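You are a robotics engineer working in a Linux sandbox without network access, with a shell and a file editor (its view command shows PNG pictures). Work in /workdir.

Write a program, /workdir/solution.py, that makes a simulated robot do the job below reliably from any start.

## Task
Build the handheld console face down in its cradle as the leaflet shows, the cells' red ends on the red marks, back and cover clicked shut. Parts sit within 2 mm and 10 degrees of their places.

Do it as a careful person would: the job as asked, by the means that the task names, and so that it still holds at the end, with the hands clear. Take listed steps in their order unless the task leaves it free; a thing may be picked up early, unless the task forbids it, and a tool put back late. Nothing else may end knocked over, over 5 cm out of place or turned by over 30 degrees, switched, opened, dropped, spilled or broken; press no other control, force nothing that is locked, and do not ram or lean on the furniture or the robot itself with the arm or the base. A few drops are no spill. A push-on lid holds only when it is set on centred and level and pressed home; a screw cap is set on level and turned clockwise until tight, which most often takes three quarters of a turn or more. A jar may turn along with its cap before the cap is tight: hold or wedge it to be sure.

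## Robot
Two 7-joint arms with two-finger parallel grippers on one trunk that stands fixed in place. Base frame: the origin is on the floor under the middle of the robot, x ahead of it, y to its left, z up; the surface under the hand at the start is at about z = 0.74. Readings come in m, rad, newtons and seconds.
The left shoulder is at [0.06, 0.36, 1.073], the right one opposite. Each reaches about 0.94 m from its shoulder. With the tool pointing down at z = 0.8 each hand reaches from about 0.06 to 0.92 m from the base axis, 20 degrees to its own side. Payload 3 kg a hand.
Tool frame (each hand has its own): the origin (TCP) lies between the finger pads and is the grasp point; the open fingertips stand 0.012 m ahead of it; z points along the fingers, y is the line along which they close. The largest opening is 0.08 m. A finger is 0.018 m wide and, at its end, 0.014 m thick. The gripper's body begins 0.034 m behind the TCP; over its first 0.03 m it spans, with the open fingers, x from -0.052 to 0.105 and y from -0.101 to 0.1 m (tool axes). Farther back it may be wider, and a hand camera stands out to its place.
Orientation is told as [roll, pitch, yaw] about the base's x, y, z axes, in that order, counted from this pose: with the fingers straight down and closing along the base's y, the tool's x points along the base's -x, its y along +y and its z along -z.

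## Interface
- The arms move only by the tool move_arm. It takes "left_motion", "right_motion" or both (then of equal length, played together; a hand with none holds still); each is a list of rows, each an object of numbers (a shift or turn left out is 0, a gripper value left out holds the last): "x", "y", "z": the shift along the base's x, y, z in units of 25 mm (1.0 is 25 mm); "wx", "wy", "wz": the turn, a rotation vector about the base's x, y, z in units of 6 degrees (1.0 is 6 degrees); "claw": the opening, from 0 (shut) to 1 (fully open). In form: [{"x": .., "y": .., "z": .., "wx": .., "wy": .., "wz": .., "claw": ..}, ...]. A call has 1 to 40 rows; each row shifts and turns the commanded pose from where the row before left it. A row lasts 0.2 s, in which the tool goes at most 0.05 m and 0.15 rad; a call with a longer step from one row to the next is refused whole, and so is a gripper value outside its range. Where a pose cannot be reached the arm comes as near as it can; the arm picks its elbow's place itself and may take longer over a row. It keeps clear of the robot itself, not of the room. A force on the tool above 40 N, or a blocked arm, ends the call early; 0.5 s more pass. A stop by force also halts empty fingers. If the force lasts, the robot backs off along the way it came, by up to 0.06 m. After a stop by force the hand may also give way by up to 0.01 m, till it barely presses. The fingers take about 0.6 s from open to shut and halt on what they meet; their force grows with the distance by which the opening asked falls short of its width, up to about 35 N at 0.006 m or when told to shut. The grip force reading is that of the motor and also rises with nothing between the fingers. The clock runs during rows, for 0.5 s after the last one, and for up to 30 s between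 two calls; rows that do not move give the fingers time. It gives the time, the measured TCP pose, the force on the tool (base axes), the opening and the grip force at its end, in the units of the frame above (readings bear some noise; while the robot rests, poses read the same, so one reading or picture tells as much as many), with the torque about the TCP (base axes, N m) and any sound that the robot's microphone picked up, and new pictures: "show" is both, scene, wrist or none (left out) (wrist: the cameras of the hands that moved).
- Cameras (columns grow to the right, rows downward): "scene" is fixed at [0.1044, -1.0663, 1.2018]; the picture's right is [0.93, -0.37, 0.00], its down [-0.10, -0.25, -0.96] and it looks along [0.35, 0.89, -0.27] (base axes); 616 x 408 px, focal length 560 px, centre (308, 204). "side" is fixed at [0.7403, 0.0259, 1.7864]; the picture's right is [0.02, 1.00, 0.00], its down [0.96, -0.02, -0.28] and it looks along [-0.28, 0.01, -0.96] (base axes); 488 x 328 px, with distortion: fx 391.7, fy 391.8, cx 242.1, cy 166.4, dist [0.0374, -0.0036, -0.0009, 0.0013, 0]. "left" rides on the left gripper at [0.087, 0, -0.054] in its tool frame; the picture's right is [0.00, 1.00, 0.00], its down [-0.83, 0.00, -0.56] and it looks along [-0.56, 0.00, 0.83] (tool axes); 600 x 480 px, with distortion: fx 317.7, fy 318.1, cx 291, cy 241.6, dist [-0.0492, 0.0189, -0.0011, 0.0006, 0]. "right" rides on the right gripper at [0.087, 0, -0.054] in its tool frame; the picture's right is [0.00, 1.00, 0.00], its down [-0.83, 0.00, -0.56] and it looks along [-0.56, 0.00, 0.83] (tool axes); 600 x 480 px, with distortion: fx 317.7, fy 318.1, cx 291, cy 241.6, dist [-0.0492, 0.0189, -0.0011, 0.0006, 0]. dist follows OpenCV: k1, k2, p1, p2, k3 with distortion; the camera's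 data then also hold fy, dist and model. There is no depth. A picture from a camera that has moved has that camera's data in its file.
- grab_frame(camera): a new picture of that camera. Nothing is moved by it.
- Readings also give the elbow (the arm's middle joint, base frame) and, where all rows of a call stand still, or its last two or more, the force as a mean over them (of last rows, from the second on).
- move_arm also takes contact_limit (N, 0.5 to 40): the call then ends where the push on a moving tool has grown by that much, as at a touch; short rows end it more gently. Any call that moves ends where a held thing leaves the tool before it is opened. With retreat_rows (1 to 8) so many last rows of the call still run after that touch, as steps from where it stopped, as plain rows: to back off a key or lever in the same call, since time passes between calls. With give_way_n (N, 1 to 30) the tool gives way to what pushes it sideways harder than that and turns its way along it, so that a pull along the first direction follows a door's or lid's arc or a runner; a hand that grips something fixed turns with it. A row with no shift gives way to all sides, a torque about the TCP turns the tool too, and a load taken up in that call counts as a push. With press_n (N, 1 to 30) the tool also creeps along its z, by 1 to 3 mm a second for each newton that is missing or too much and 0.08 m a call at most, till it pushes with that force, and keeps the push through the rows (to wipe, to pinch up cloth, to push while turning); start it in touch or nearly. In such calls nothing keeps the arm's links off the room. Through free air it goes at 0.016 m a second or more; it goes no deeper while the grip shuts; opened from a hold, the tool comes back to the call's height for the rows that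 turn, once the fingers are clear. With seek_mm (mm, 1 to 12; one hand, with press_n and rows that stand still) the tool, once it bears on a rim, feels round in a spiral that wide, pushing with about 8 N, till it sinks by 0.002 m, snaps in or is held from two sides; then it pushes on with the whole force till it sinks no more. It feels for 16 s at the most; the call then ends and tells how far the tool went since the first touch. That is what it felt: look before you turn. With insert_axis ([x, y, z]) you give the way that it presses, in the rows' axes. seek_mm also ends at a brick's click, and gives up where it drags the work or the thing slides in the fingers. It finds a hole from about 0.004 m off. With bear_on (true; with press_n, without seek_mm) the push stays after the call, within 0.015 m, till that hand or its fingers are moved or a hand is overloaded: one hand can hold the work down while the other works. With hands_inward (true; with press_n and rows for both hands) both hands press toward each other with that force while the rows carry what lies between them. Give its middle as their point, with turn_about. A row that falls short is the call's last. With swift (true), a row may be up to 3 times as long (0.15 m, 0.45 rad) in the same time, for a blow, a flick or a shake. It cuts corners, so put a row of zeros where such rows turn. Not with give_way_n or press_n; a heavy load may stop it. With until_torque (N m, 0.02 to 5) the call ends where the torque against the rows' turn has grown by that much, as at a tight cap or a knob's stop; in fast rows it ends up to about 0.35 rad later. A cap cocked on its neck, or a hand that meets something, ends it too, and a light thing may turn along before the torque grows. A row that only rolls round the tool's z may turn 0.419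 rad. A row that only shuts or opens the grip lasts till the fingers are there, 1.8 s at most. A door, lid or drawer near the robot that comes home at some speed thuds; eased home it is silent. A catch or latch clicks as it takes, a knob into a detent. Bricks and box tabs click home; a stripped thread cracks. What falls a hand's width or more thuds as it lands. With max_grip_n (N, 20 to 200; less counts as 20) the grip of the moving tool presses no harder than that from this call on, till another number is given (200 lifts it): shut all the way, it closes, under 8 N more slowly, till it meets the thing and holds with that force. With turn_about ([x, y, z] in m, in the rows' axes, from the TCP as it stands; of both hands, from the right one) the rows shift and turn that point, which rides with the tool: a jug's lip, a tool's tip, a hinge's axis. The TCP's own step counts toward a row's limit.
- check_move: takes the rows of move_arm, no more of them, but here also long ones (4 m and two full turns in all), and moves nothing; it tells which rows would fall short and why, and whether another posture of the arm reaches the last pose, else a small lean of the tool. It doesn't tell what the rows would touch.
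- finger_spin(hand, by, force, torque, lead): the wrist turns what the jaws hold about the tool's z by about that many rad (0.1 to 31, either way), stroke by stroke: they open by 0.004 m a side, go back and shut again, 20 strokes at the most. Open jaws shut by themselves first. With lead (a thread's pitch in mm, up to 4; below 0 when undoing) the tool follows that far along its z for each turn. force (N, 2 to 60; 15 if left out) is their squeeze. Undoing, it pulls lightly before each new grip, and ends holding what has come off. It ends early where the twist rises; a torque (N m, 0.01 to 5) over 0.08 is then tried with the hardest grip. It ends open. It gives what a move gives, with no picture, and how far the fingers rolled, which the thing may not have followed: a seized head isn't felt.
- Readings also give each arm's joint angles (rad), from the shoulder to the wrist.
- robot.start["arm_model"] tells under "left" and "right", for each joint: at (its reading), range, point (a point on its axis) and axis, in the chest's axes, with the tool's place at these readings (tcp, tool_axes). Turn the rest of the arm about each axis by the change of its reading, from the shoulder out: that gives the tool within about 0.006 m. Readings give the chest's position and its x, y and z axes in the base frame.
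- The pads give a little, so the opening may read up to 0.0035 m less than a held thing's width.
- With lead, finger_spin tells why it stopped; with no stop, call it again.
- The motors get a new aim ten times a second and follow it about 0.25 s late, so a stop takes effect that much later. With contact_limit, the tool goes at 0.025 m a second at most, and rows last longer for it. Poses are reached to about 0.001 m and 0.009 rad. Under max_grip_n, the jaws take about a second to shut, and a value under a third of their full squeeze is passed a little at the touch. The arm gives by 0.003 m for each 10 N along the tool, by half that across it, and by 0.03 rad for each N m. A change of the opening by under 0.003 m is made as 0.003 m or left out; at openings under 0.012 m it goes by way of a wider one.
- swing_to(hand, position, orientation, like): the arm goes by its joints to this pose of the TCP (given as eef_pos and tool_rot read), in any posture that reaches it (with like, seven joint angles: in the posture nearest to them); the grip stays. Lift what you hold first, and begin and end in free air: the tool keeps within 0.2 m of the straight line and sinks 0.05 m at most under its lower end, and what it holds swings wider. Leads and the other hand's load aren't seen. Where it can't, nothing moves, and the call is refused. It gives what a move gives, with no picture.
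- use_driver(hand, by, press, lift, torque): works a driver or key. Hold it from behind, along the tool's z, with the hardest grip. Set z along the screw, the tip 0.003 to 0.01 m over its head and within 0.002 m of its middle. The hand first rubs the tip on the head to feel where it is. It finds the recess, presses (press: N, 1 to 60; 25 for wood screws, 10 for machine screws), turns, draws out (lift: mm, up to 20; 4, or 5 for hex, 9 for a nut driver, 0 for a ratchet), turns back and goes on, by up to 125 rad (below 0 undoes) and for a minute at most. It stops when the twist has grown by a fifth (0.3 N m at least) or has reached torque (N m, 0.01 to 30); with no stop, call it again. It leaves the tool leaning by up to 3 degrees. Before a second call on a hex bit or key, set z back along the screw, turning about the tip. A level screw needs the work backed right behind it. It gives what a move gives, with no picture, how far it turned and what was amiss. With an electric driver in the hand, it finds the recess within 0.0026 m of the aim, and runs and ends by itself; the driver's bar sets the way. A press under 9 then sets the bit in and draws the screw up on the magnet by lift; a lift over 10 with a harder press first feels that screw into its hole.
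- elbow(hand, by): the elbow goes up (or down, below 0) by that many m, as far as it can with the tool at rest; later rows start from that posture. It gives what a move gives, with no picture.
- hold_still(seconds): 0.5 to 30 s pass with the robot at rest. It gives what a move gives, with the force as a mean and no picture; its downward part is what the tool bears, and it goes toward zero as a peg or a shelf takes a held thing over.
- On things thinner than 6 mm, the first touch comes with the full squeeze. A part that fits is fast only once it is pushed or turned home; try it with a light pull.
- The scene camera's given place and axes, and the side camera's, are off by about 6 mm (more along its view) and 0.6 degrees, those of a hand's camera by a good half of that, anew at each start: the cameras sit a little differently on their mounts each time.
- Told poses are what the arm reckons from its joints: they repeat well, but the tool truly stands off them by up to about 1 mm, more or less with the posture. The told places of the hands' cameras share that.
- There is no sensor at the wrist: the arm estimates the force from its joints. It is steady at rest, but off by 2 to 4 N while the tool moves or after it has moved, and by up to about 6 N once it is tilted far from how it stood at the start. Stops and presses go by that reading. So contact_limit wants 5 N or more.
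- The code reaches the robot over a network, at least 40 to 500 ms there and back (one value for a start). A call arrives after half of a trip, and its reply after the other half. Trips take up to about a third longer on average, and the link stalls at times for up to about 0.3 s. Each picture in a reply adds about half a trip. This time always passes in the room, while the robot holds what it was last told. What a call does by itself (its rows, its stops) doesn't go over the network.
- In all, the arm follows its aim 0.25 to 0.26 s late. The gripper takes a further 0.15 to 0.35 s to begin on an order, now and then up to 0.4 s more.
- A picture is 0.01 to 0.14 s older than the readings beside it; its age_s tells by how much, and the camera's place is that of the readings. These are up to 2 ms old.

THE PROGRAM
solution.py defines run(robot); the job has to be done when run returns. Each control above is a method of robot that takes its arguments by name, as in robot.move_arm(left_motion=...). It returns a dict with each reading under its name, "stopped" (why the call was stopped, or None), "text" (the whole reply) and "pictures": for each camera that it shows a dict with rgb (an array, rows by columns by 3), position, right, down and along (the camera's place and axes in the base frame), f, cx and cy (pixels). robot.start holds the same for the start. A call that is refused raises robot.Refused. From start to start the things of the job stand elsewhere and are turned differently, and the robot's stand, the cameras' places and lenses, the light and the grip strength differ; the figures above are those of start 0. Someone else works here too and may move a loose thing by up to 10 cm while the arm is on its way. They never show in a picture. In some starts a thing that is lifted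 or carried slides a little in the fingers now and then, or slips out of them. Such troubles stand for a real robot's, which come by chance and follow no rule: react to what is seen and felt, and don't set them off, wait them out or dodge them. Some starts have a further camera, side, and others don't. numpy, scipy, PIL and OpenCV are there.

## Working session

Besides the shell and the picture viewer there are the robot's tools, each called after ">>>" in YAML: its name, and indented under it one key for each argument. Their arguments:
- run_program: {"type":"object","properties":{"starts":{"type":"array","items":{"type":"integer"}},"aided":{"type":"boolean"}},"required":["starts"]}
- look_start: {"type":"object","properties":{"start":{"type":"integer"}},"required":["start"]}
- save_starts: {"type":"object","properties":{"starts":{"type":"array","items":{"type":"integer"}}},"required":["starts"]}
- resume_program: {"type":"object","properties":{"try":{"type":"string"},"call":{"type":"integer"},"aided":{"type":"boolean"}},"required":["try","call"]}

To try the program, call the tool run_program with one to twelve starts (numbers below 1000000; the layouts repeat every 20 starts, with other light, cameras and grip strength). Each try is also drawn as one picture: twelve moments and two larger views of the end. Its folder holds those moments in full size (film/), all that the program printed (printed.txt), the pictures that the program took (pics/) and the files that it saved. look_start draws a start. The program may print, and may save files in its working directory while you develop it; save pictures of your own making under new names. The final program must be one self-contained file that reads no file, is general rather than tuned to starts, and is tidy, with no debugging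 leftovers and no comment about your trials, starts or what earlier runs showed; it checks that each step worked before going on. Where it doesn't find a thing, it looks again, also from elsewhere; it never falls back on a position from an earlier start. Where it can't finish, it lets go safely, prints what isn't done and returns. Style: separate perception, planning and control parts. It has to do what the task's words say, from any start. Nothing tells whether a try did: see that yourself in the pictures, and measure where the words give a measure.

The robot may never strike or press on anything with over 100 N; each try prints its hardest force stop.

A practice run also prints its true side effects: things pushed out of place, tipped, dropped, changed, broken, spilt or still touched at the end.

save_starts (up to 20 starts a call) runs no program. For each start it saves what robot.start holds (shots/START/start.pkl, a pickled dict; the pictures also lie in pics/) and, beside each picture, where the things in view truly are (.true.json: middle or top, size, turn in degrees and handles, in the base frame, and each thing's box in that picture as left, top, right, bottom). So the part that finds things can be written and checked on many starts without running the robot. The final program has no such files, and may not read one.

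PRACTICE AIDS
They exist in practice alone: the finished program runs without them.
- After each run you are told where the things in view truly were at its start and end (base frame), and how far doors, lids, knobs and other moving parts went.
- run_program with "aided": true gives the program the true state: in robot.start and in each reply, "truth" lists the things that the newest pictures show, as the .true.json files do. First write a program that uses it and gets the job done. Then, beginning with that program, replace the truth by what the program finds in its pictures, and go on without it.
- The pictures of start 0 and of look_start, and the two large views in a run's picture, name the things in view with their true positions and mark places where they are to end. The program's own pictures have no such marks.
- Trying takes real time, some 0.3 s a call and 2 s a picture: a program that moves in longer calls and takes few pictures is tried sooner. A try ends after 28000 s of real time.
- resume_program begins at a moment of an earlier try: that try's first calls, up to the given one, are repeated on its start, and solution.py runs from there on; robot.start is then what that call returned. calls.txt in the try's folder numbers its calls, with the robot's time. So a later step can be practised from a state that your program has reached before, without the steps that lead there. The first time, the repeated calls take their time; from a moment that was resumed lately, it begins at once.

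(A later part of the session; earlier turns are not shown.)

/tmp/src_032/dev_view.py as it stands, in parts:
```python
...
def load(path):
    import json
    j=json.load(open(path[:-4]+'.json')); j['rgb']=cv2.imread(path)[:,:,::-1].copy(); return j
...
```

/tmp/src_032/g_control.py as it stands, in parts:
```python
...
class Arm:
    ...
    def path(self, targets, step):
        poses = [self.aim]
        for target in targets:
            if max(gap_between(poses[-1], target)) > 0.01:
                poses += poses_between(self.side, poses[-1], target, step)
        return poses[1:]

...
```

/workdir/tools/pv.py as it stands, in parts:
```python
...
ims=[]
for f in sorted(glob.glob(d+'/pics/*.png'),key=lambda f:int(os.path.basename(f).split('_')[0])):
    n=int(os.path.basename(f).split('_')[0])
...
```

```bash
cd /workdir; Q=1 python3 tools/lg.py 033; grep -n -B8 -A6 "force on the tool" runs/033_start78/log.txt | grep -v "changed by" | cut -c1-260 | head -90
```

```text
== 033_start75
140.1 BLUE KEY: SEATR 0>0 d8.1 ok
197.6 RED KEY: SEATR 5>5 d8.7 ok
266.6 CROSS KEY: restR 12>12 d0.0 tight SEATR 0>0 d9.0 ok
394.4 LEFT SHOU: seen(-92,-371,-17 t90 s0.40 w0.6) restR 0>0 d0.0 REF[2.24, -3.27, -0.0, -0.0, -0.0, -0.09, 0.3] seen(-102,-215,-2 t94 s0.58 w2.6) restR 28>42 d0.0 SEATR 0>0 d4.0 ok
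554.7 RIGHT SHO: SEATR 0>0 d0.0 >> stopped in row 5 (right hand): contact >> stopped in row 11 (right hand): contact [SETBACK the part did not go in] SEATR 0>0 d0.0 REF[0.52, -0.42, 0.0, -0.0, 0.0, 0.15, 0.34] ok
677.5 START KEY: SEATR 0>0 d9.5 ok
731.9 LOUDSPEAK: SEATR 0>0 d5.7 ok
788.5 SCREEN: SEATR 0>0 d3.1 ok
843.7 TEAL PAD: SEATR 0>0 d6.0 ok
911.9 PURPLE PA: SEATR 0>0 d6.8 ok
975.6 CIRCUIT B: SEATR 0>0 d0.0 ok
1035.9 BACK SHEL: SEATL 0>0 d0.0 SHELL[0.37, -1.53, 0.52, 0.01, -0.03, 0.35, 0.48] ok >> stopped in row 8 (left hand): contact >> heard: snap ok
1148.2 NEAR CELL: SEATL 0>0 d5.6 CHECK(0.2,0.3,7.2|0,-4,-0|0.52) >> stopped in row 9 (left hand): contact >> heard: snap ok
1252.3 FAR CELL: SEATL 0>0 d5.6 CHECK(-0.1,0.2,6.8|1,2,1|0.48) >> stopped in row 11 (left hand): contact >> heard: snap ok
1344.8 COVER: SEATL 0>0 d0.0 >> stopped in row 11 (left hand): contact CHECK(-0.1,-0.2,2.3|-0,-2,0|0.44) >> heard: snap ok [peak MB 229]
== 033_start76
144.1 BLUE KEY: SEATL 0>0 d8.1 ok
201.2 RED KEY: SEATL 0>0 d9.0 ok
263.1 CROSS KEY: SEATR 0>0 d9.0 ok
339.0 LEFT SHOU: SEATL 5>5 d3.2 ok
402.4 RIGHT SHO: SEATR 5>5 d0.4 ok
463.5 START KEY: SEATR 0>0 d9.5 ok
510.6 LOUDSPEAK: restR 0>0 d0.0 SEATL 0>0 d5.7 ok
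627.0 SCREEN: SEATR 0>0 d3.1 ok
691.1 TEAL PAD: restR 0>0 d0.6 SEATL 0>0 d6.0 ok
787.7 PURPLE PA: SEATR 0>0 d6.8 CHECK(0.1,-0.1,1.9|-0,0,1|0.47) ok
867.2 CIRCUIT B: SEATL 0>0 d0.0 ok
941.6 BACK SHEL: SEATL 0>0 d0.0 ok >> heard: snap CHECK(0.4,0.1,-1.9|-0,0,-0|0.56)
1037.5 NEAR CELL: SEATL 0>0 d5.6 CHECK(-0.1,0.1,6.9|-0,-1,-0|0.46) >> stopped in row 11 (left hand): contact >> heard: snap ok
1142.2 FAR CELL: SEATL 0>0 d5.6 CHECK(-0.1,0.4,7.0|1,1,-0|0.42) >> stopped in row 10 (left hand): contact >> heard: snap ok
1225.6 COVER: SEATL 0>0 d0.0 CHECK(0.2,-0.2,2.1|0,-1,-0|0.39) >> heard: snap ok [peak MB 211]
== 033_start78
131.6 BLUE KEY: SEATR 0>0 d8.1 ok
182.7 RED KEY: SEATL 0>0 d9.0 ok
236.7 CROSS KEY: seen(-187,-282,-11 t64 s0.53 w1.8) restL 52>12 d0.0 SEATL 0>0 d9.0 ok
322.3 LEFT SHOU: seen(-200,-177,-12 t97 s0.46 w0.9) restL 16>0 d0.0 seen(-131,-103,-0 t97 s0.46 w2.1) restL 49>24 d0.4 SEATL 0>0 d4.0 ok
451.8 RIGHT SHO: restR 0>0 d0.0 SEATR 0>0 d0.0 ok
550.5 START KEY: SEATR 0>0 d9.5 ok
599.5 LOUDSPEAK: seen(11,-374,-10 t114 s0.45 w1.3) restR 48>30 d0.0 SEATR 0>0 d5.7 ok
695.6 SCREEN: SEATR 0>0 d3.1 ok
747.0 TEAL PAD: SEATR 0>0 d6.0 CHECK(0.1,-0.1,2.2|4,2,1|0.54) >> stopped in row 9 (left hand): contact ok
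822.7 PURPLE PA: SEATL 0>0 d6.8 ok
873.1 CIRCUIT B: SEATL 0>0 d0.0 ok
930.1 BACK SHEL: SEATL 0>0 d0.0 CHECK(0.1,0.1,1.1|-0,-0,0|0.56) >> stopped in row 10 (left hand): contact >> heard: snap CHECK(0.3,0.4,-1.1|0,1,0|0.53)
1025.0 NEAR CELL: SEATL 0>0 d5.6 CHECK(-0.1,0.4,6.7|-1,0,-0|0.48) >> stopped in row 9 (left hand): contact >> heard: snap ok
1117.8 FAR CELL: SEATL 0>0 d5.6 LIFT[0.02, 0.46, 0.65, -0.36, -0.13, 0.43, 0.59] CHECK(-0.1,0.3,6.9|1,-0,0|0.48) >> stopped in row 9 (left hand): contact >> heard: snap ok
1199.2 COVER: [lost from sight at [-193.2   357.29   -7.4 ]] [nothing at [-174.74  344.81    6.6 ]] [nothing at [ 69.87 277.96   6.6 ]] [nothing at [102.15 390.33  -7.4 ]] [nothing at [ 0.18  0.1  11.37]] >> stopped in row 11 (left hand): the force on the tool passed its limit at 47 N (the readings are from after th [SETBACK the hand met something on its way] [SHORT right [399.7 425.5 870. ] [-4.1   1.7  -0.4   0.45  1.12  0.42] 53 [1.068, 1.086, 0.187, 1.045, -0.648, 0.606, -1.295]] >> stopped in row 12 (left hand): the force on the tool passed its limit at 48 N (the readings are from after th [SETBACK the hand met something on its way] [SHORT right [401.7 424.7 867.1] [-4.9   1.7  -1.9   0.88  1.11  0.3 ] 47 [1.066, 1.096, 0.187, 1.03, -0.599, 0.62, -1.222]] >> stopped in row 13 (left hand): the force on the tool passed its limit at 45 N (the readings are from after th [SETBACK the hand met something on its way] [SHORT right [403.7 424.7 867.2] [-5.    1.8  -3.2   0.67  1.    0.29] 40 [1.07, 1.101, 0.18, 1.014, -0.557, 0.632, -1.133]] [SHORT right [414.5 419.9 860.4] [ 2.25 -0.98  3.24 -0.27  0.33 -0.37] 109 [1.011, 1.107, 0.25, 1.052, -0.846, 0.581, -2.143]] seen(-191,355,-14 t20 s0.64 w1.2) restL 20>0 d0.0 [SHORT left [555.49  28.89 876.2 ] [ 27.92 -15.36   8.25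  -1.7   -5.28   6.37] 19 [0.421, 0.684, 0.283, 1.569, -0.353, 1.428, -0.087]] SEATL 0>0 d0.0 CHECK(-0.0,0.5,1.8|0,-2,0|0.45) >> stopped in row 8 (left hand): contact >> heard: snap ok [peak MB 216]
161- 775.4    gripped 30.2 of 33.0 1.9
162- 777.0    lifted [ 0.04 -0.01  0.31 -0.29 -0.5   0.46] 0.43 30.2
163- 781.3    hover [-0.08  0.03  0.05  0.04 -0.38  0.09] 0.42 30.2
164- 782.8    settle 1 [ 0.17 -0.03 -0.01] [-0.04  0.4  -0.05]
165- 783.5    hover [ 0.07  0.01 -0.07  0.12 -0.29  0.1 ] 0.48 30.2
166- 783.5    down [ 0.36 -0.12  5.37 -0.04  0.35 -0.05] [-0.5 -1.4  0.7] entry 5.4 drop 5.4
167- 795.5    shell [ 0.17  0.4   0.2  -0.12  0.1   0.14] 0.51
168- 795.5   CHECK [ 0.12 -0.08  2.24] [4.  2.3 0.8] 0.54 col 0.86 TRUE [0.4 0.8 2.6] tilt 6
170- 813.3    touched [ 0.39 -0.58 -0.07] [-2.7  0.5  0.8]
171- 822.7    shell [0.52 0.02 0.01 0.02 0.01 0.07] 0.53
172- 822.7   CHECK [0.21 0.36 0.1 ] [-0.  -0.5  0.2] 0.64 col 0.86 TRUE [0.  1.2 0.7] tilt 0
173- 822.7 PURPLE PAD
174- 833.4   seen left [ -15.5 -180.1    2.1] tilt 0 doubt 0.12 sup 0.58 worth 5.84 n3 TRUE [0.  1.2 0.8] tilt 0
175- 833.4   plan SEAT left w 33 open 42 lean 0>0 yaw -90>-90 drop 6.8 tcp [ 0.   8.  11.8]  
--
207- 967.7    gripped 58.2 of 58.0 17.6
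208- 969.3    lifted [-0.27 -0.03  0.22  0.23 -0.02  0.16] 0.48 58.2
209- 977.6    hover [ 0.01 -0.11  0.03 -0.04  0.06 -0.02] 0.48 58.2
210- 979.0    settle 1 [-0.02 -0.1   0.08] [ 0.21 -0.31  0.02]
211- 979.8    hover [ 0.01 -0.11  0.03 -0.04  0.06 -0.02] 0.47 58.2
212- 981.9    down [-0.16 -0.39  1.08  0.04  0.09  0.02] [-1.9 -1.2  1.1] entry 8.7 drop 1.2
213- 992.6    shell [ 0.01  0.2  -0.66  0.01  0.03  0.13] 0.46
214- 992.6   CHECK [0.08 0.07 1.08] [-0.1 -0.4  0. ] 0.56 col 0.91 TRUE [0.  1.  3.3] tilt 0
216-1006.9    touched [-0.1  -0.52  1.76] [-2.2  0.8  1.3]
217-1008.5    pressed 4.0 [ 0.1  -0.82  1.66] [-3.2  1.   4.9]
218-1010.1    pressed 10.7 [ 0.3  -0.92  1.66] [-5.5  2.7 11.6]
219-1011.7    pressed 14.2 [ 0.3  -1.02  1.56] [-6.4  1.7 15.1]
220-1013.3    pressed 18.4 [ 0.3  -1.02  1.46] [-8.3  2.7 19.3]
221-1014.9      >> heard: snap
--
231-1058.4    gripped 49.4 of 50.0 18.3
232-1060.0    lifted [ 0.01 -0.13 -0.14  0.12 -0.04 -0.17] 0.63 49.4
233-1069.8    hover [ 0.02  0.14 -0.17 -0.78 -0.04 -0.04] 0.55 49.4
234-1074.7    settle 4 [-0.13  0.04  0.21] [-0.54  0.26 -0.11]
235-1075.5    hover [ 0.08  0.11 -0.12 -0.59 -0.15 -0.27] 0.61 49.4
236-1075.5    down [-0.15  0.11  7.17 -0.54  0.26 -0.11] [-2.5  0.9  3.5] entry 7.0 drop 7.0
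237-1086.7    shell [ 0.07 -0.17 -0.58  0.1  -0.03 -0.03] 0.53
238-1086.7   CHECK [-0.08  0.41  6.71] [-1.3  0.1 -0.2] 0.48 col 0.87 TRUE [-0.   1.4  7.3] tilt 8
240-1099.8    touched [ 0.88 -0.68  5.12] [-0.7 -0.5  1.2]
241-1101.5    pressed 4.5 [ 0.08 -0.48  4.82] [-4.1  0.7  4.6]
242-1103.0    pressed 6.1 [ 1.18 -0.48  3.52] [-2.5  0.5  6.2]
243-1104.6      >> heard: snap
244-1104.6    pressed 7.9 [ 0.68 -0.68  0.92] [-2.2  1.5  8. ]
245-1106.2    pressed 11.6 [ 0.68 -0.68  0.72] [-3.   2.3 11.7]
--
255-1146.9    gripped 49.4 of 50.0 18.9
256-1148.5    lifted [ 0.02  0.46  0.65 -0.36 -0.13  0.43] 0.59 49.4
257-1151.7    hover [-0.24  0.11 -0.44 -0.77 -0.   -0.13] 0.54 49.4
258-1155.3    settle 3 [ 0.02 -0.13 -0.3 ] [-0.02 -0.28 -0.08]
259-1156.2    hover [-0.08  0.08 -0.13 -0.23  0.14 -0.7 ] 0.55 49.4
260-1156.2    down [-0.07 -0.03  6.37 -0.14 -0.29 -0.08] [-0.5  1.3  0.9] entry 6.8 drop 6.8
261-1167.4    shell [ 0.21  0.   -0.56  0.06 -0.01 -0.1 ] 0.52
262-1167.4   CHECK [-0.14  0.26  6.9 ] [ 1.  -0.4  0.5] 0.48 col 0.97 TRUE [0.8 1.2 8.3] tilt 9
264-1180.6    touched [ 0.83 -0.15  4.99] [-3.6  0.   2. ]
265-1182.2    pressed 4.2 [ 0.53 -0.25  4.89] [-2.5  0.8  6.2]
266-1183.8    pressed 5.9 [ 1.43 -0.45  4.29] [-0.6  1.5  7.9]
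267-1185.4      >> heard: snap
268-1185.4    pressed 4.1 [ 1.33 -0.45  1.59] [-0.6  1.3  6.1]
269-1187.0    pressed 9.0 [ 1.43 -0.35  0.49] [-2.9  2.7 11. ]
--
271-1199.2    shell [ 0.16  0.11 -0.63  0.1   0.12 -0.06] 0.55
272-1199.2   CHECK [0.11 0.22 0.34] [0.4 0.1 0.1] 0.48 col 0.84 TRUE [-0.2  1.1  1.4] tilt 11
273-1199.2 COVER
274-1210.8   lost from sight at [-193.2   357.29   -7.4 ]
275-1213.5   nothing at [-174.74  344.81    6.6 ]
276-1216.3   nothing at [ 69.87 277.96   6.6 ]
277-1218.6   nothing at [102.15 390.33  -7.4 ]
278-1251.8   nothing at [ 0.18  0.1  11.37]
279:1261.1      >> stopped in row 11 (left hand): the force on the tool passed its limit at 47 N (the readings are from after the stop) (hand on the other arm); the commanded pose is now the measured one
280-1261.1   SETBACK the hand met something on its way
281-1262.6    SHORT right [399.7 425.5 870. ] [-4.1   1.7  -0.4   0.45  1.12  0.42] 53 [1.068, 1.086, 0.187, 1.045, -0.648, 0.606, -1.295]
282:1269.8      >> stopped in row 12 (left hand): the force on the tool passed its limit at 48 N (the readings are from after the stop) (hand on the other arm); the commanded pose is now the measured one
283-1269.8   SETBACK the hand met something on its way
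284-1271.3    SHORT right [401.7 424.7 867.1] [-4.9   1.7  -1.9   0.88  1.11  0.3 ] 47 [1.066, 1.096, 0.187, 1.03, -0.599, 0.62, -1.222]
285:1279.0      >> stopped in row 13 (left hand): the force on the tool passed its limit at 45 N (the readings are from after the stop) (hand on the other arm); the commanded pose is now the measured one
286-1279.0   SETBACK the hand met something on its way
287-1280.4    SHORT right [403.7 424.7 867.2] [-5.    1.8  -3.2   0.67  1.    0.29] 40 [1.07, 1.101, 0.18, 1.014, -0.557, 0.632, -1.133]
288-1284.5    SHORT right [414.5 419.9 860.4] [ 2.25 -0.98  3.24 -0.27  0.33 -0.37] 109 [1.011, 1.107, 0.25, 1.052, -0.846, 0.581, -2.143]
289-1292.8   seen right [-191.3  355.1  -13.5] tilt 20 doubt 0.23 sup 0.64 worth 1.21 n3 TRUE [-1.   0.8  1.6] tilt 20
290-1301.3   plan restage left w 64 open 73 lean 20>0 yaw -36>-45 drop 0.0 tcp [ 0.   0.  17.2]  
291-1305.5    SHORT left [555.49  28.89 876.2 ] [ 27.92 -15.36   8.25  -1.7   -5.28   6.37] 19 [0.421, 0.684, 0.283, 1.569, -0.353, 1.428, -0.087]
--
302-1356.3    gripped 43.3 of 44.0 17.3
303-1357.9    lifted [-0.1   0.04  0.11 -0.07 -0.06  0.09] 0.62 43.3
304-1361.7    hover [ 0.12  0.05 -0.06 -0.21  0.02 -0.07] 0.57 43.3
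305-1366.7    settle 4 [-0.17 -0.18  0.2 ] [ 0.07  0.14 -0.28]
306-1367.5    hover [ 0.11  0.03 -0.07 -0.17  0.05 -0.06] 0.62 43.3
307-1370.4    down [0.17 0.   1.48 0.07 0.15 0.24] [-1.7  0.1  2.3] entry 14.9 drop 1.2
308-1381.6    shell [ 0.17  0.37 -0.79  0.08  0.02 -0.05] 0.64
309-1381.6   CHECK [-0.    0.49  1.83] [ 0.2 -1.9  0.1] 0.45 col 1.00 TRUE [-0.1  1.9  2.6] tilt 0
```

```bash
cd /workdir; ls runs/032_start76/pics | tail -3; tail -3 runs/032_start76/calls.txt; cat > tools/tl.py <<'E'
# tl.py RUN [t0:t1]: time line of an unaided try from its pictures
import sys,glob,json,os,numpy as np
d=glob.glob('/workdir/runs/'+sys.argv[1])[0]
calls={int(l.split()[0]):(float(l.split()[1]),l.split()[3]) for l in open(d+'/calls.txt')}
t0,t1=map(float,sys.argv[2].split(':')) if len(sys.argv)>2 else (0,1e9)
pics={int(os.path.basename(f).split('_')[0]):f for f in glob.glob(d+'/pics/*.json')}
print(len(pics),max(pics),len(calls))
last=0
for k,(t,n) in calls.items():
    if t0<=t<=t1:
        s=''
        if k in pics:
            j=json.load(open(pics[k])); s=os.path.basename(pics[k])[:-5]+' '+str((np.array(j['position'])*1000).round())
        print(k,t,'%.1f'%(t-last),n[:5],s)
    last=t
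E
python3 tools/tl.py 032_start76 0:40
```

```text
626_left.png
627_left.json
627_left.png
566 1436.1 s move_arm
567 1439.5 s move_arm
568 1444.2 s move_arm
268 627 568
1 3.5 3.5 move_ 
2 6.8 3.3 move_ 002_right [ 4.700e+02 -1.000e+00  1.131e+03]
3 13.2 6.4 move_ 
4 19.4 6.2 move_ 004_right [736.  45. 939.]
5 23.6 4.2 move_ 
6 26.4 2.8 move_ 006_right [646. 121. 895.]
7 30.8 4.4 move_ 
8 32.6 1.8 move_ 008_right [646. -30. 893.]
```

```bash
cd /workdir; cat > tools/mont.py <<'E'
# mont.py RUN [a:b] [cols]: thumbnails of a try's pictures -> view/mont.png
import sys,glob,json,os,numpy as np,cv2
d=glob.glob('/workdir/runs/'+sys.argv[1])[0]
a,b=map(int,sys.argv[2].split(':')) if len(sys.argv)>2 else (1,9999)
cols=int(sys.argv[3]) if len(sys.argv)>3 else 18
fs=[f for f in sorted(glob.glob(d+'/pics/*.png')) if a<=int(os.path.basename(f).split('_')[0])<=b]
w=1800//cols; h=w*4//5
M=np.zeros(((len(fs)+cols-1)//cols*h,cols*w,3),np.uint8)
for k,f in enumerate(fs):
    im=cv2.resize(cv2.imread(f),(w,h),interpolation=cv2.INTER_AREA); im=np.clip(255*(im/230.)**0.7,0,255).astype(np.uint8)
    n=os.path.basename(f)[:5].replace('_','')
    cv2.putText(im,n,(2,11),0,0.4,(255,255,255),3); cv2.putText(im,n,(2,11),0,0.4,(0,0,200),1)
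    M[k//cols*h:k//cols*h+h,k%cols*w:k%cols*w+w]=im
cv2.imwrite('/workdir/view/mont.png',M); print(len(fs),M.shape)
E
python3 tools/mont.py 032_start76 40:999
```

```text
250 (1120, 1800, 3)
```

View /workdir/view/mont.png

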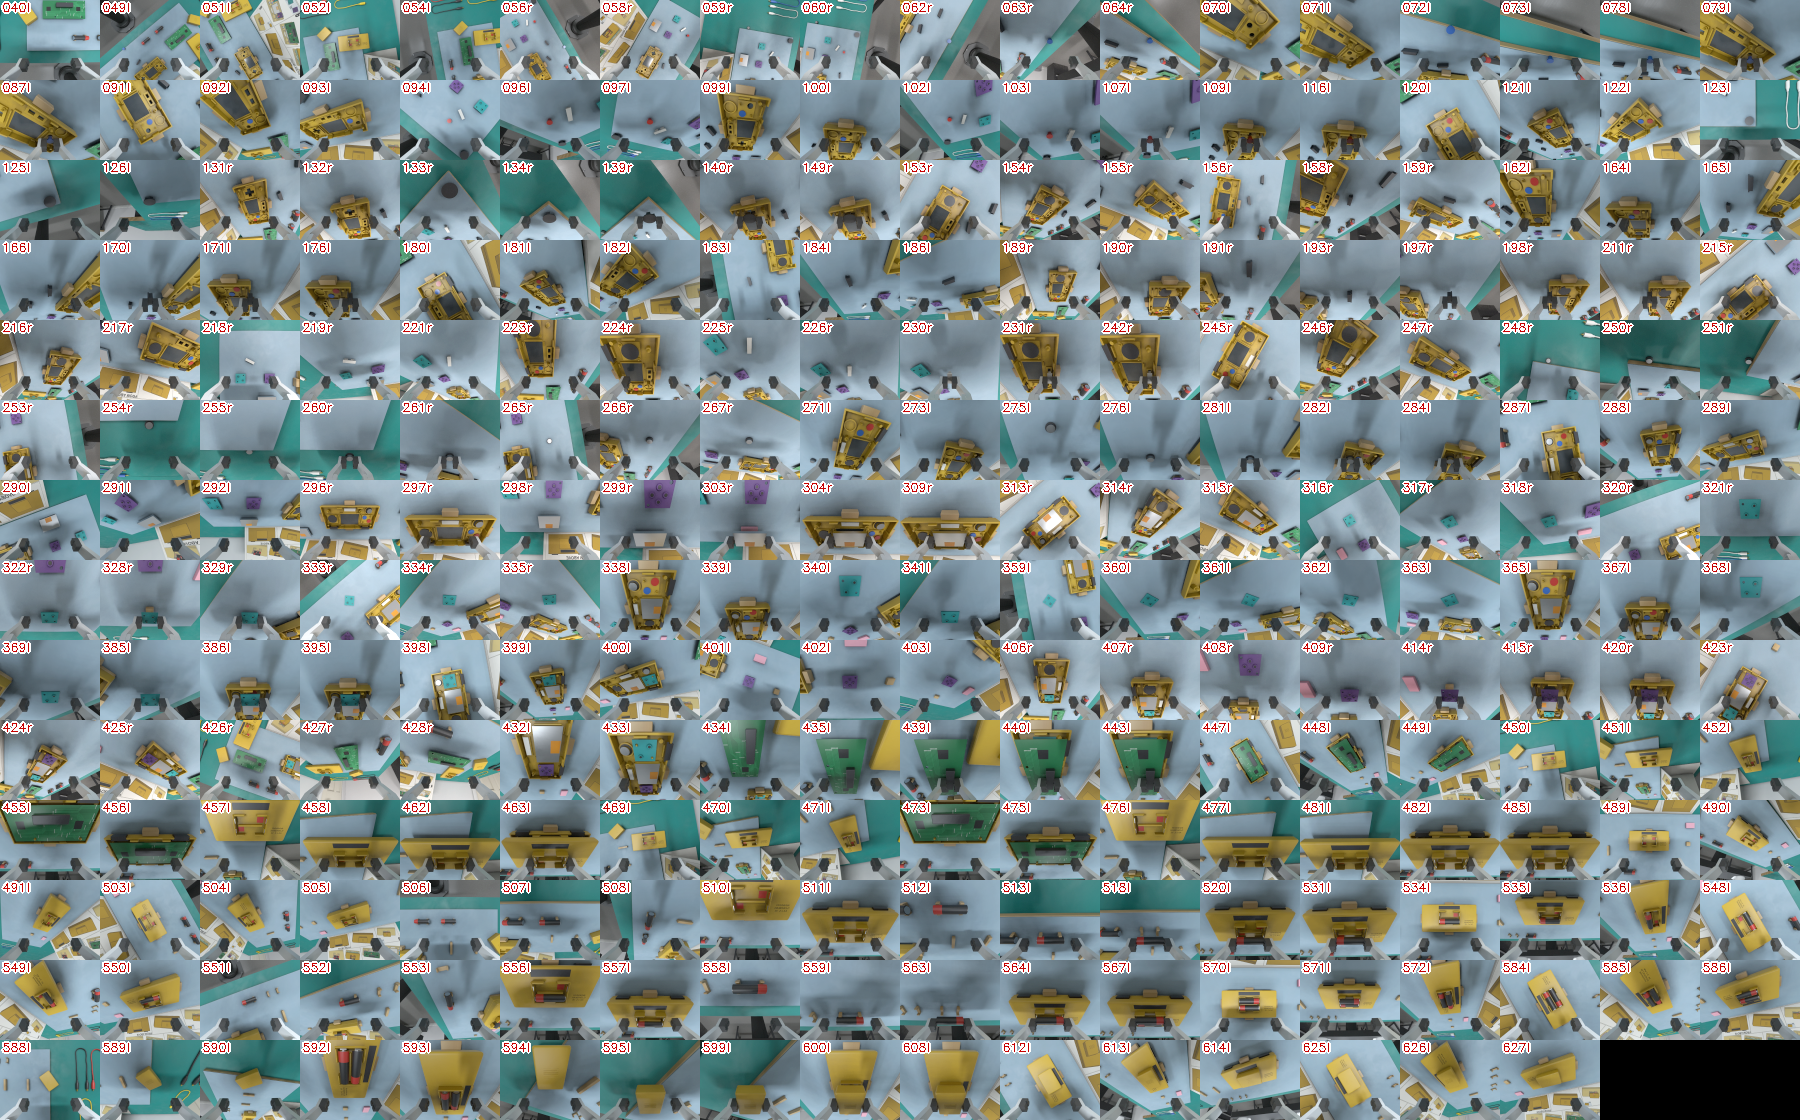

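```bash
cd /workdir; awk '/TEAL PAD/,/PURPLE PAD/' runs/033_start76/log.txt | cut -c1-200; grep -h "settle" runs/03[013]*/log.txt | awk '{print $3}' | sort -n | uniq -c; grep -H "settle 1[0-3]" runs/03[013]*/log.txt | cut -c6-120; python3 tools/mont.py 032_start75 40:999
```

```text
 691.1 TEAL PAD
 702.4   seen right [ -14.9 -280.1    2. ] tilt 0 doubt 0.03 sup 0.58 worth 4.63 n3 TRUE [ 0.1 -0.1 -0.5] tilt 0
 702.4   plan restage right w 33 open 42 lean 0>0 yaw 90>105 drop 0.6 tcp [ 0.   0.  11.8]  
 714.5    refined [ 0.06  0.18  0.05 -0.    0.    0.02] 0.50
 717.4    settle 0 [0.05 0.38 0.14] [-0.11 -0.    0.08]
 719.4    gripped 29.9 of 33.0 2.2
 721.1    lifted [ 0.03  0.02 -0.3   0.54 -0.21  0.06] 0.45 29.9
 726.3    down [-0.11 -0.58  1.36  0.1   0.01  0.13] [-1.4 -0.7 -0.1] entry 1.6 drop 1.6
 738.0   seen right [-110.4  -90.5   -6.2] tilt 0 doubt 0.07 sup 0.62 worth 4.78 n3 TRUE [ 0.6  0.2 -0.5] tilt 0
 743.8   plan SEAT left w 33 open 42 lean 0>0 yaw -75>-90 drop 6.0 tcp [ 0.   0.  11.8]  
 750.5    shell [ 0.1   0.34  0.12 -0.01  0.02  0.31] 0.45
 755.5    refined [0.04 0.17 0.04 0.   0.   0.16] 0.59
 767.9    settle 7 [-0.24 -0.13  0.36] [-0.06 -0.02 -0.27]
 769.5    gripped 31.0 of 33.0 1.4
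 771.2    lifted [-0.   -0.1  -0.13 -0.03 -0.08 -0.06] 0.50 31.0
 774.4    hover [ 0.4   0.01 -0.26  0.19  0.13 -0.  ] 0.53 31.0
 775.8    settle 1 [-0.1   0.05  0.36] [ 0.05  0.07 -0.15]
 776.6    hover [ 0.34  0.02 -0.24  0.25  0.15  0.02] 0.53 31.0
 776.6    down [-0.09  0.04  6.26  0.05  0.07 -0.26] [ 1.6 -2.   0.6] entry 5.8 drop 5.8
 787.7    shell [ 0.18  0.07 -0.04  0.03  0.11  0.27] 0.47
 787.7   CHECK [0.07 0.05 0.2 ] [-0.3 -0.4  1.7] 0.57 col 0.86 TRUE [ 0.7 -0.2 -0.7] tilt 0
 787.7 PURPLE PAD
    193 0
    105 1
     47 2
     35 3
     30 4
     20 5
     16 6
     20 7
     21 8
     10 9
      5 10
      7 11
      2 12
      2 13
031_start60/log.txt: 276.1    settle 10 [-0.09  0.34  0.25] [0.18 0.13 0.05]
031_start60/log.txt:1066.2    settle 10 [ 0.01 -0.07 -0.27] [ 0.04  0.09 -0.22]
031_start61/log.txt:1743.7    settle 11 [ 0.39  0.02 -0.31] [ 0.25 -0.17  0.02]
031_start62/log.txt:1039.0    settle 13 [-0.02  0.13  0.83] [-0.11  0.   -0.17]
031_start64/log.txt: 544.4    settle 11 [-0.18  0.08  0.08] [-0.08 -0.14  0.26]
031_start65/log.txt: 298.4    settle 11 [-0.28  0.   -0.17] [ 0.03 -0.15 -0.31]
031_start66/log.txt: 600.3    settle 10 [0.01 0.18 0.31] [ 0.03 -0.07 -0.23]
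031_start69/log.txt: 449.4    settle 10 [ 0.06 -0.35  0.32] [-0.32 -0.24  0.05]
031_start70/log.txt: 774.8    settle 12 [-0.28 -0.07 -0.02] [-0.45  0.21 -0.02]
031_start71/log.txt: 733.5    settle 11 [ 0.09 -0.19 -0.17] [-0.07 -0.15 -0.05]
031_start71/log.txt: 925.5    settle 12 [-0.07  0.1  -0.22] [-0.07  0.35 -0.21]
031_start71/log.txt:1261.4    settle 13 [-0.54  0.41 -1.33] [0.01 0.06 0.16]
033_start75/log.txt: 251.9    settle 11 [-0.11  0.06  0.03] [ 0.06 -0.04 -0.21]
033_start75/log.txt: 538.7    settle 11 [ 0.35 -0.17 -0.32] [-0.01 -0.1   0.08]
033_start76/log.txt: 926.5    settle 10 [-0.2  -0.08  0.45] [ 0.08  0.25 -0.  ]
033_start76/log.txt:1094.8    settle 11 [0.4  0.02 0.16] [ 0.12 -0.02  0.05]
304 (1360, 1800, 3)
```

View /workdir/view/mont.png

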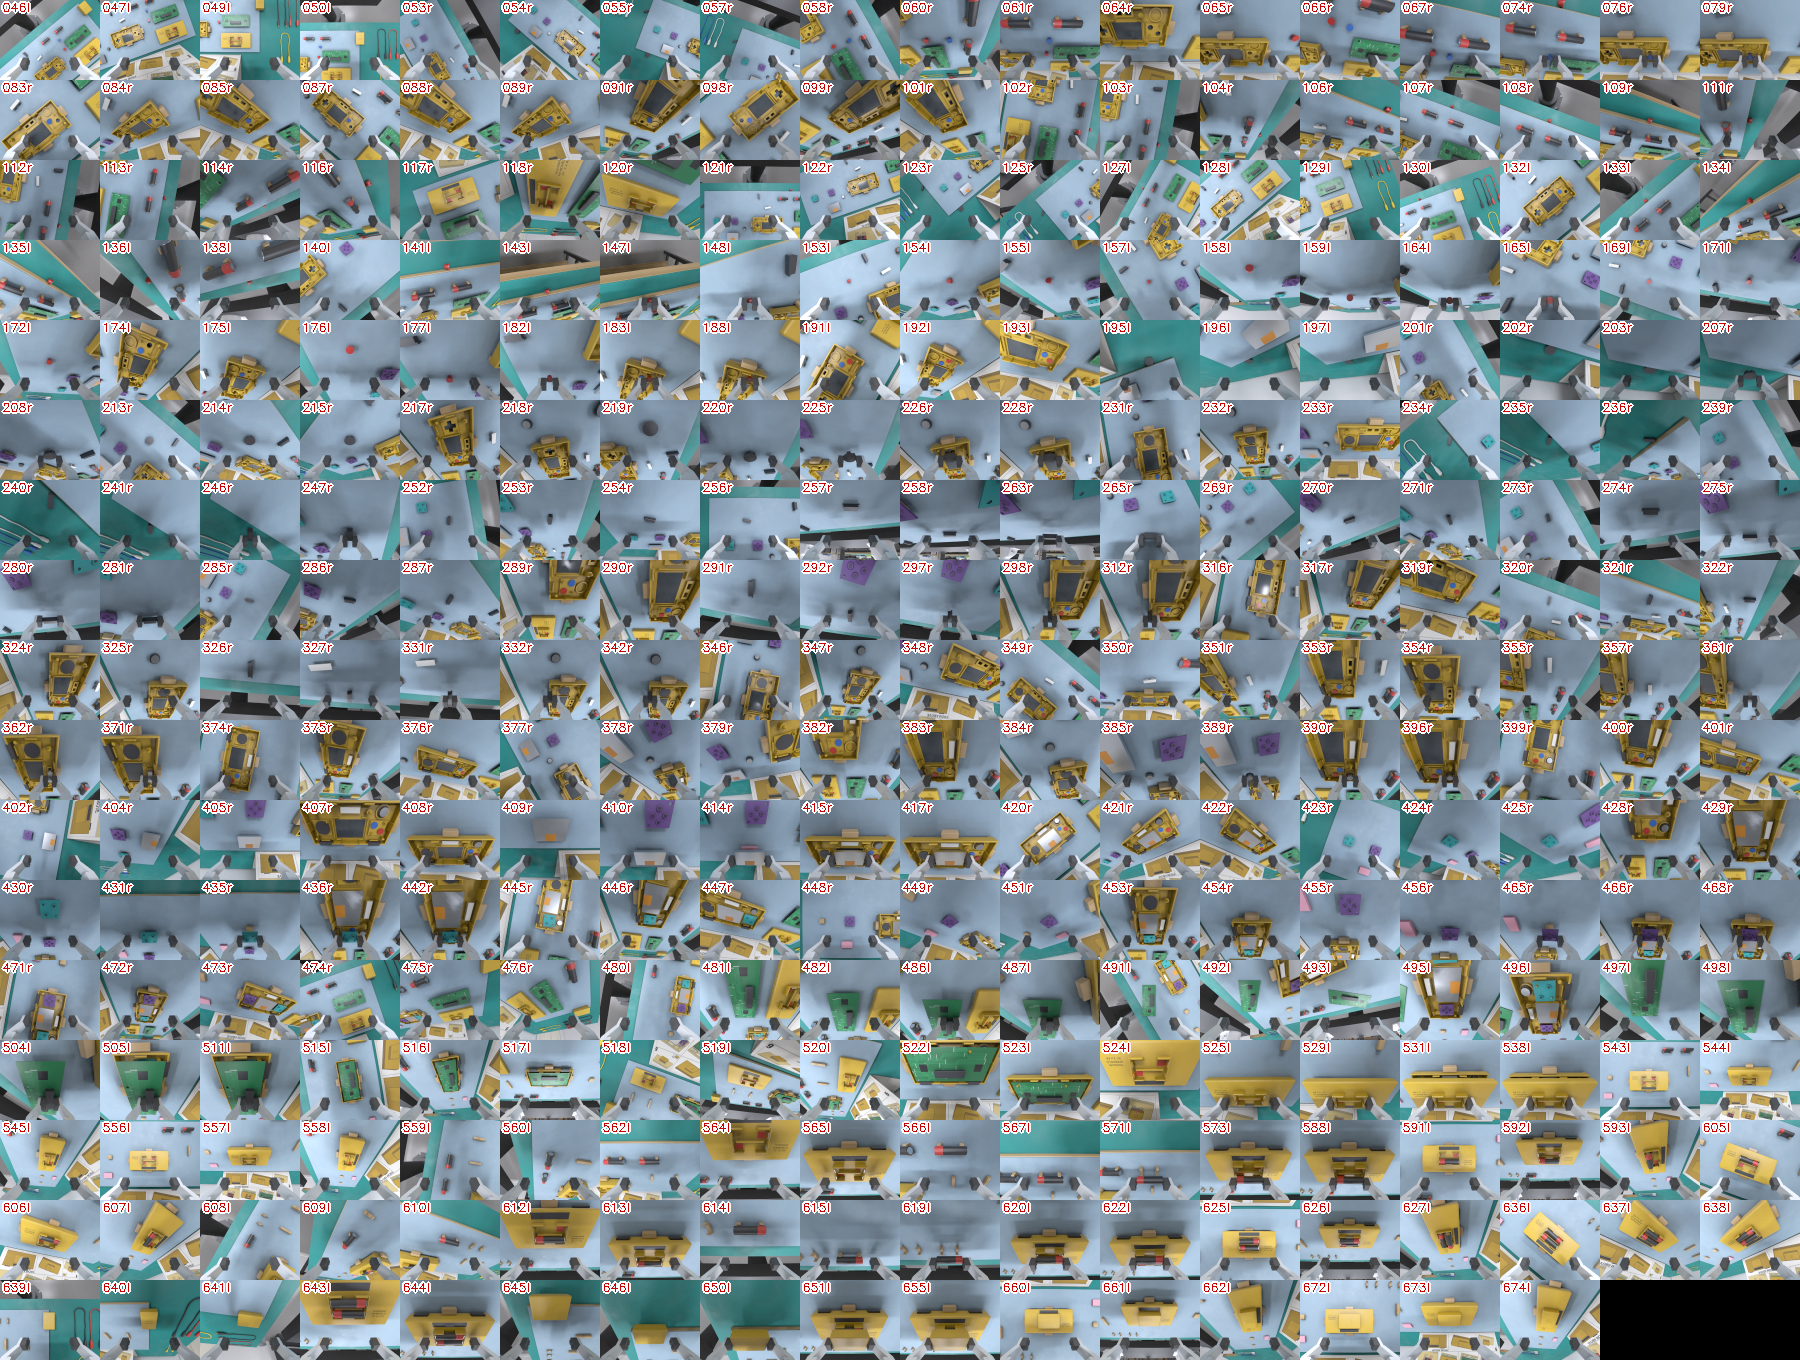

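```bash
cd /workdir; python3 tools/mont.py 032_start75 83:104 5; python3 tools/tl.py 032_start75 195:260; for f in runs/032_start75/pics/{087,088,089,091,098,099,101}*.json; do echo $f $(cut -c1-130 $f); done
```

```text
13 (864, 1800, 3)
321 674 614
61 196.9 2.8 move_ 061_right [362. 134. 848.]
62 200.7 3.8 move_ 
63 205.5 4.8 move_ 
64 209.1 3.6 move_ 064_right [503.  35. 857.]
65 213.4 4.3 move_ 065_right [448.  35. 843.]
66 219.7 6.3 move_ 066_right [410. 128. 854.]
67 224.3 4.6 move_ 067_right [355. 118. 827.]
68 229.0 4.7 move_ 
69 230.9 1.9 move_ 
70 233.9 3.0 move_ 
71 235.8 1.9 move_ 
72 238.7 2.9 move_ 
73 241.5 2.8 move_ 
74 245.3 3.8 move_ 074_right [355. 118. 844.]
75 250.9 5.6 move_ 
76 253.7 2.8 move_ 076_right [448.  35. 845.]
77 256.8 3.1 move_ 
runs/032_start75/pics/087_right.json {"position": [0.5338, 0.0349, 0.9302], "right": [-0.6417, 0.7671, -0.0016], "down": [0.767, 0.6417, 0.005], "along": [0.0048, 0.00
runs/032_start75/pics/088_right.json {"position": [0.4754, -0.0182, 0.8595], "right": [-0.6388, 0.7694, 0.0044], "down": [0.5721, 0.4712, 0.6713], "along": [0.5144, 0.
runs/032_start75/pics/089_right.json {"position": [0.4756, 0.0823, 0.8602], "right": [0.6463, 0.7631, -0.0002], "down": [0.5656, -0.4787, 0.6716], "along": [0.5124, -0
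runs/032_start75/pics/091_right.json {"position": [0.5753, -0.0366, 0.8596], "right": [-0.8679, -0.4967, 0.0053], "down": [-0.3641, 0.6432, 0.6736], "along": [-0.3379,
runs/032_start75/pics/098_right.json {"position": [0.5349, 0.0342, 0.89], "right": [-0.6417, -0.7669, -0.0029], "down": [-0.7668, 0.6417, 0.0088], "along": [-0.005, 0.
runs/032_start75/pics/099_right.json {"position": [0.5978, -0.0174, 0.8588], "right": [-0.6438, -0.7651, 0.0008], "down": [-0.5675, 0.4784, 0.6701], "along": [-0.5131,
runs/032_start75/pics/101_right.json {"position": [0.4929, -0.0355, 0.8591], "right": [-0.8651, 0.5017, 0.0022], "down": [0.374, 0.642, 0.6693], "along": [0.3344, 0.57
```

View /workdir/view/mont.png

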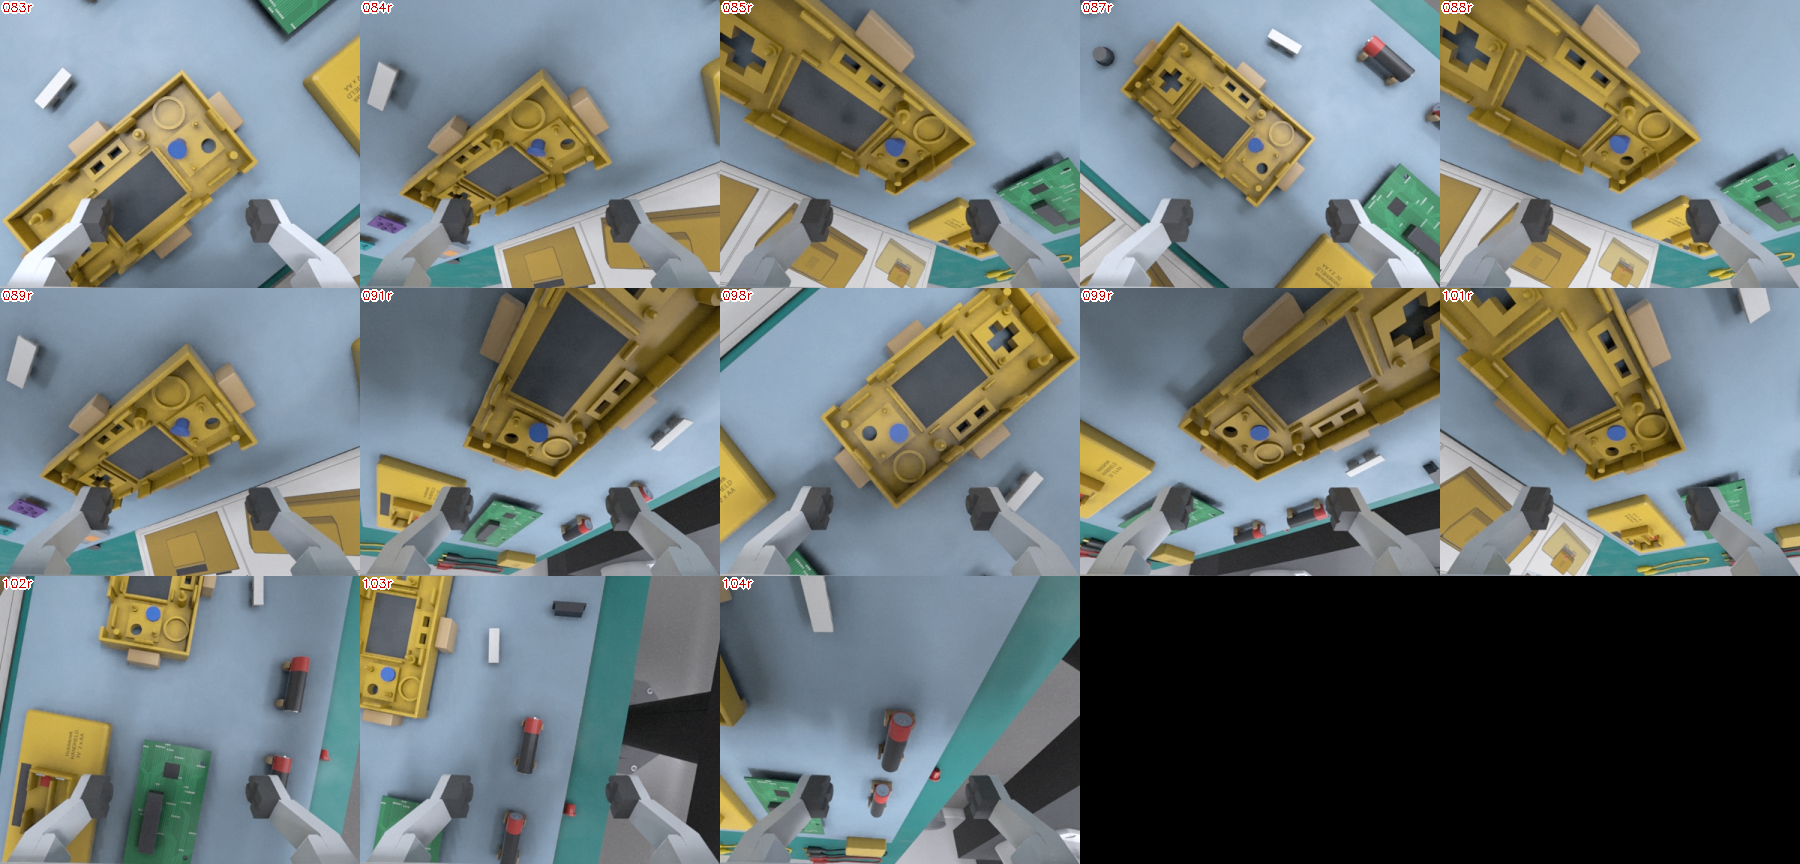

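```bash
cd /workdir; grep -rh "stops so far" runs/*/printed.txt runs/*/log.txt 2>/dev/null | sort | uniq -c | head -5; python3 - <<'E'
import pickle,glob
f=sorted(glob.glob('/workdir/shots/*/start.pkl'))[0]
d=pickle.load(open(f,'rb')); print([k for k in d])
E
python3 tools/tl.py 032_start75 265:345 | awk '{print $1,$2,$3}' | tr '\n' ';'
```

```text
      1 1192.0      >> stops so far: 1, the hardest at 40 N | stopped in row 2 (left hand): the force on the tool passed its limit at 40 N (the readings are from after the stop); the commanded pose is now the measured one
      1 1195.2      >> stops so far: 1, the hardest at 40 N
      1 1197.7      >> stops so far: 1, the hardest at 40 N
      1 1201.5      >> stops so far: 1, the hardest at 40 N
      1 1206.5      >> stops so far: 1, the hardest at 40 N
['stopped', 'text', 't', 'left_eef_pos', 'left_tool_rot', 'left_force', 'left_wrist_torque', 'left_gripper_width', 'left_gripper_force', 'left_joint angles', 'left_elbow', 'right_eef_pos', 'right_tool_rot', 'right_force', 'right_wrist_torque', 'right_gripper_width', 'right_gripper_force', 'right_joint angles', 'right_elbow', 'chest position', 'chest axes', 'pictures', 'arm_model']
321 674 614;79 266.1 5.5;80 268.4 2.3;81 271.8 3.4;82 276.1 4.3;83 281.9 5.8;84 284.4 2.5;85 288.6 4.2;86 292.5 3.9;87 299.8 7.3;88 304.3 4.5;89 308.1 3.8;90 315.5 7.4;91 318.2 2.7;92 321.2 3.0;93 323.9 2.7;94 327.4 3.5;95 331.2 3.8;96 334.1 2.9;97 337.1 3.0;98 339.8 2.7;99 343.9 4.1;
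```

```bash
cd /workdir; cat > solution.py <<'E'
def run(robot):
    r=robot.start
    print([l for l in r['text'].split('\n') if 'stop' in l], r['t'], r['left_force'], r['right_force'], r['left_eef_pos'], r['right_eef_pos'])
    r=robot.hold_still(seconds=0.5)
    print([l for l in r['text'].split('\n') if 'stop' in l])
E
```

```text
(no output)
```

>>> resume_program:
  try: "032_start75"
  call: 300

```text
start 75: the program ran to its end; ended at 936 s after 1 calls; force stops 1, the hardest at 40 N; side effects: none; picture: runs/034_start75/film.png
truly, at the start (base frame, m): cross key middle [0.676, -0.289, 0.745], turned -17.0 degrees; round key middle [0.497, 0.127, 0.759], turned 107.0 degrees; round key middle [0.441, 0.135, 0.759], turned -179.0 degrees; start key strip middle [0.445, -0.007, 0.759], turned 100.0 degrees; shoulder key middle [0.44, -0.385, 0.744], turned -52.0 degrees; shoulder key middle [0.383, -0.055, 0.759], turned 6.0 degrees; rubber pad middle [0.522, -0.189, 0.764], turned -90.0 degrees; rubber pad middle [0.522, -0.289, 0.764], turned -90.0 degrees; screen module middle [0.607, -0.199, 0.764], turned -90.0 degrees; loudspeaker middle [0.566, -0.135, 0.758], turned 91.0 degrees; circuit board middle [0.492, 0.221, 0.767], turned -90.0 degrees; back shell middle [0.597, 0.221, 0.765], turned -90.0 degrees; penlight cell middle [0.396, 0.166, 0.766], turned -90.0 degrees; penlight cell middle [0.396, 0.076, 0.766], turned -90.0 degrees; cell cover middle [0.397, 0.35, 0.763], turned 0.0 degrees; front shell middle [0.537, -0.009, 0.77], turned -90.0 degrees
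truly, at the end (base frame, m): cross key middle [0.541, -0.063, 0.763], turned -1.0 degrees; round key middle [0.549, 0.052, 0.763], turned -26.0 degrees; round key middle [0.536, 0.037, 0.763], turned 168.0 degrees; start key strip middle [0.445, -0.007, 0.759], turned 100.0 degrees; shoulder key middle [0.577, 0.045, 0.768], turned -91.0 degrees; shoulder key middle [0.575, -0.064, 0.768], turned -90.0 degrees; rubber pad middle [0.522, -0.189, 0.764], turned -90.0 degrees; rubber pad middle [0.522, -0.289, 0.764], turned -90.0 degrees; screen module middle [0.607, -0.199, 0.764], turned -90.0 degrees; loudspeaker middle [0.566, -0.135, 0.758], turned 91.0 degrees; circuit board middle [0.492, 0.221, 0.767], turned -90.0 degrees; back shell middle [0.597, 0.221, 0.765], turned -90.0 degrees; penlight cell middle [0.396, 0.166, 0.766], turned -90.0 degrees; penlight cell middle [0.396, 0.076, 0.766], turned -90.0 degrees; cell cover middle [0.397, 0.35, 0.763], turned 0.0 degrees; handheld project board middle [0.507, -0.009, 0.754], turned -90.0 degrees
['stops so far: 1, the hardest at 40 N'] 934.4 [-2.1, 0.2, -0.7] [0.7, 0.6, 0.4] [0.3996, 0.505, 0.9997] [0.4525, -0.0079, 0.8148]
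['stops so far: 1, the hardest at 40 N']
```

>>> resume_program:
  try: "032_start75"
  call: 100

```text
start 75: the program ran to its end; ended at 349 s after 1 calls; force stops 1, the hardest at 40 N; side effects: none; picture: runs/035_start75/film.png
truly, at the start (base frame, m): cross key middle [0.676, -0.289, 0.745], turned -17.0 degrees; round key middle [0.497, 0.127, 0.759], turned 107.0 degrees; round key middle [0.441, 0.135, 0.759], turned -179.0 degrees; start key strip middle [0.445, -0.007, 0.759], turned 100.0 degrees; shoulder key middle [0.44, -0.385, 0.744], turned -52.0 degrees; shoulder key middle [0.383, -0.055, 0.759], turned 6.0 degrees; rubber pad middle [0.522, -0.189, 0.764], turned -90.0 degrees; rubber pad middle [0.522, -0.289, 0.764], turned -90.0 degrees; screen module middle [0.607, -0.199, 0.764], turned -90.0 degrees; loudspeaker middle [0.566, -0.135, 0.758], turned 91.0 degrees; circuit board middle [0.492, 0.221, 0.767], turned -90.0 degrees; back shell middle [0.597, 0.221, 0.765], turned -90.0 degrees; penlight cell middle [0.396, 0.166, 0.766], turned -90.0 degrees; penlight cell middle [0.396, 0.076, 0.766], turned -90.0 degrees; cell cover middle [0.397, 0.35, 0.763], turned 0.0 degrees; front shell middle [0.537, -0.009, 0.77], turned -90.0 degrees
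truly, at the end (base frame, m): cross key middle [0.676, -0.289, 0.745], turned -17.0 degrees; round key middle [0.345, 0.135, 0.746], turned 1.0 degrees; start key strip middle [0.445, -0.007, 0.759], turned 100.0 degrees; shoulder key middle [0.44, -0.385, 0.744], turned -52.0 degrees; shoulder key middle [0.383, -0.055, 0.759], turned 7.0 degrees; rubber pad middle [0.522, -0.189, 0.764], turned -90.0 degrees; rubber pad middle [0.522, -0.289, 0.764], turned -90.0 degrees; screen module middle [0.607, -0.199, 0.764], turned -90.0 degrees; loudspeaker middle [0.566, -0.135, 0.758], turned 91.0 degrees; circuit board middle [0.492, 0.221, 0.767], turned -90.0 degrees; back shell middle [0.597, 0.221, 0.765], turned -90.0 degrees; penlight cell middle [0.396, 0.166, 0.766], turned -90.0 degrees; penlight cell middle [0.396, 0.076, 0.766], turned -90.0 degrees; cell cover middle [0.397, 0.35, 0.763], turned 0.0 degrees; handheld project board middle [0.507, -0.009, 0.754], turned -90.0 degrees; front shell middle [0.537, -0.009, 0.77], turned -90.0 degrees
['stops so far: 1, the hardest at 40 N'] 347.5 [-0.9, 1.4, -0.6] [1.6, 0.8, 0.4] [0.3849, 0.1169, 0.8362] [0.3998, -0.5043, 1.0011]
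['stops so far: 1, the hardest at 40 N']
```

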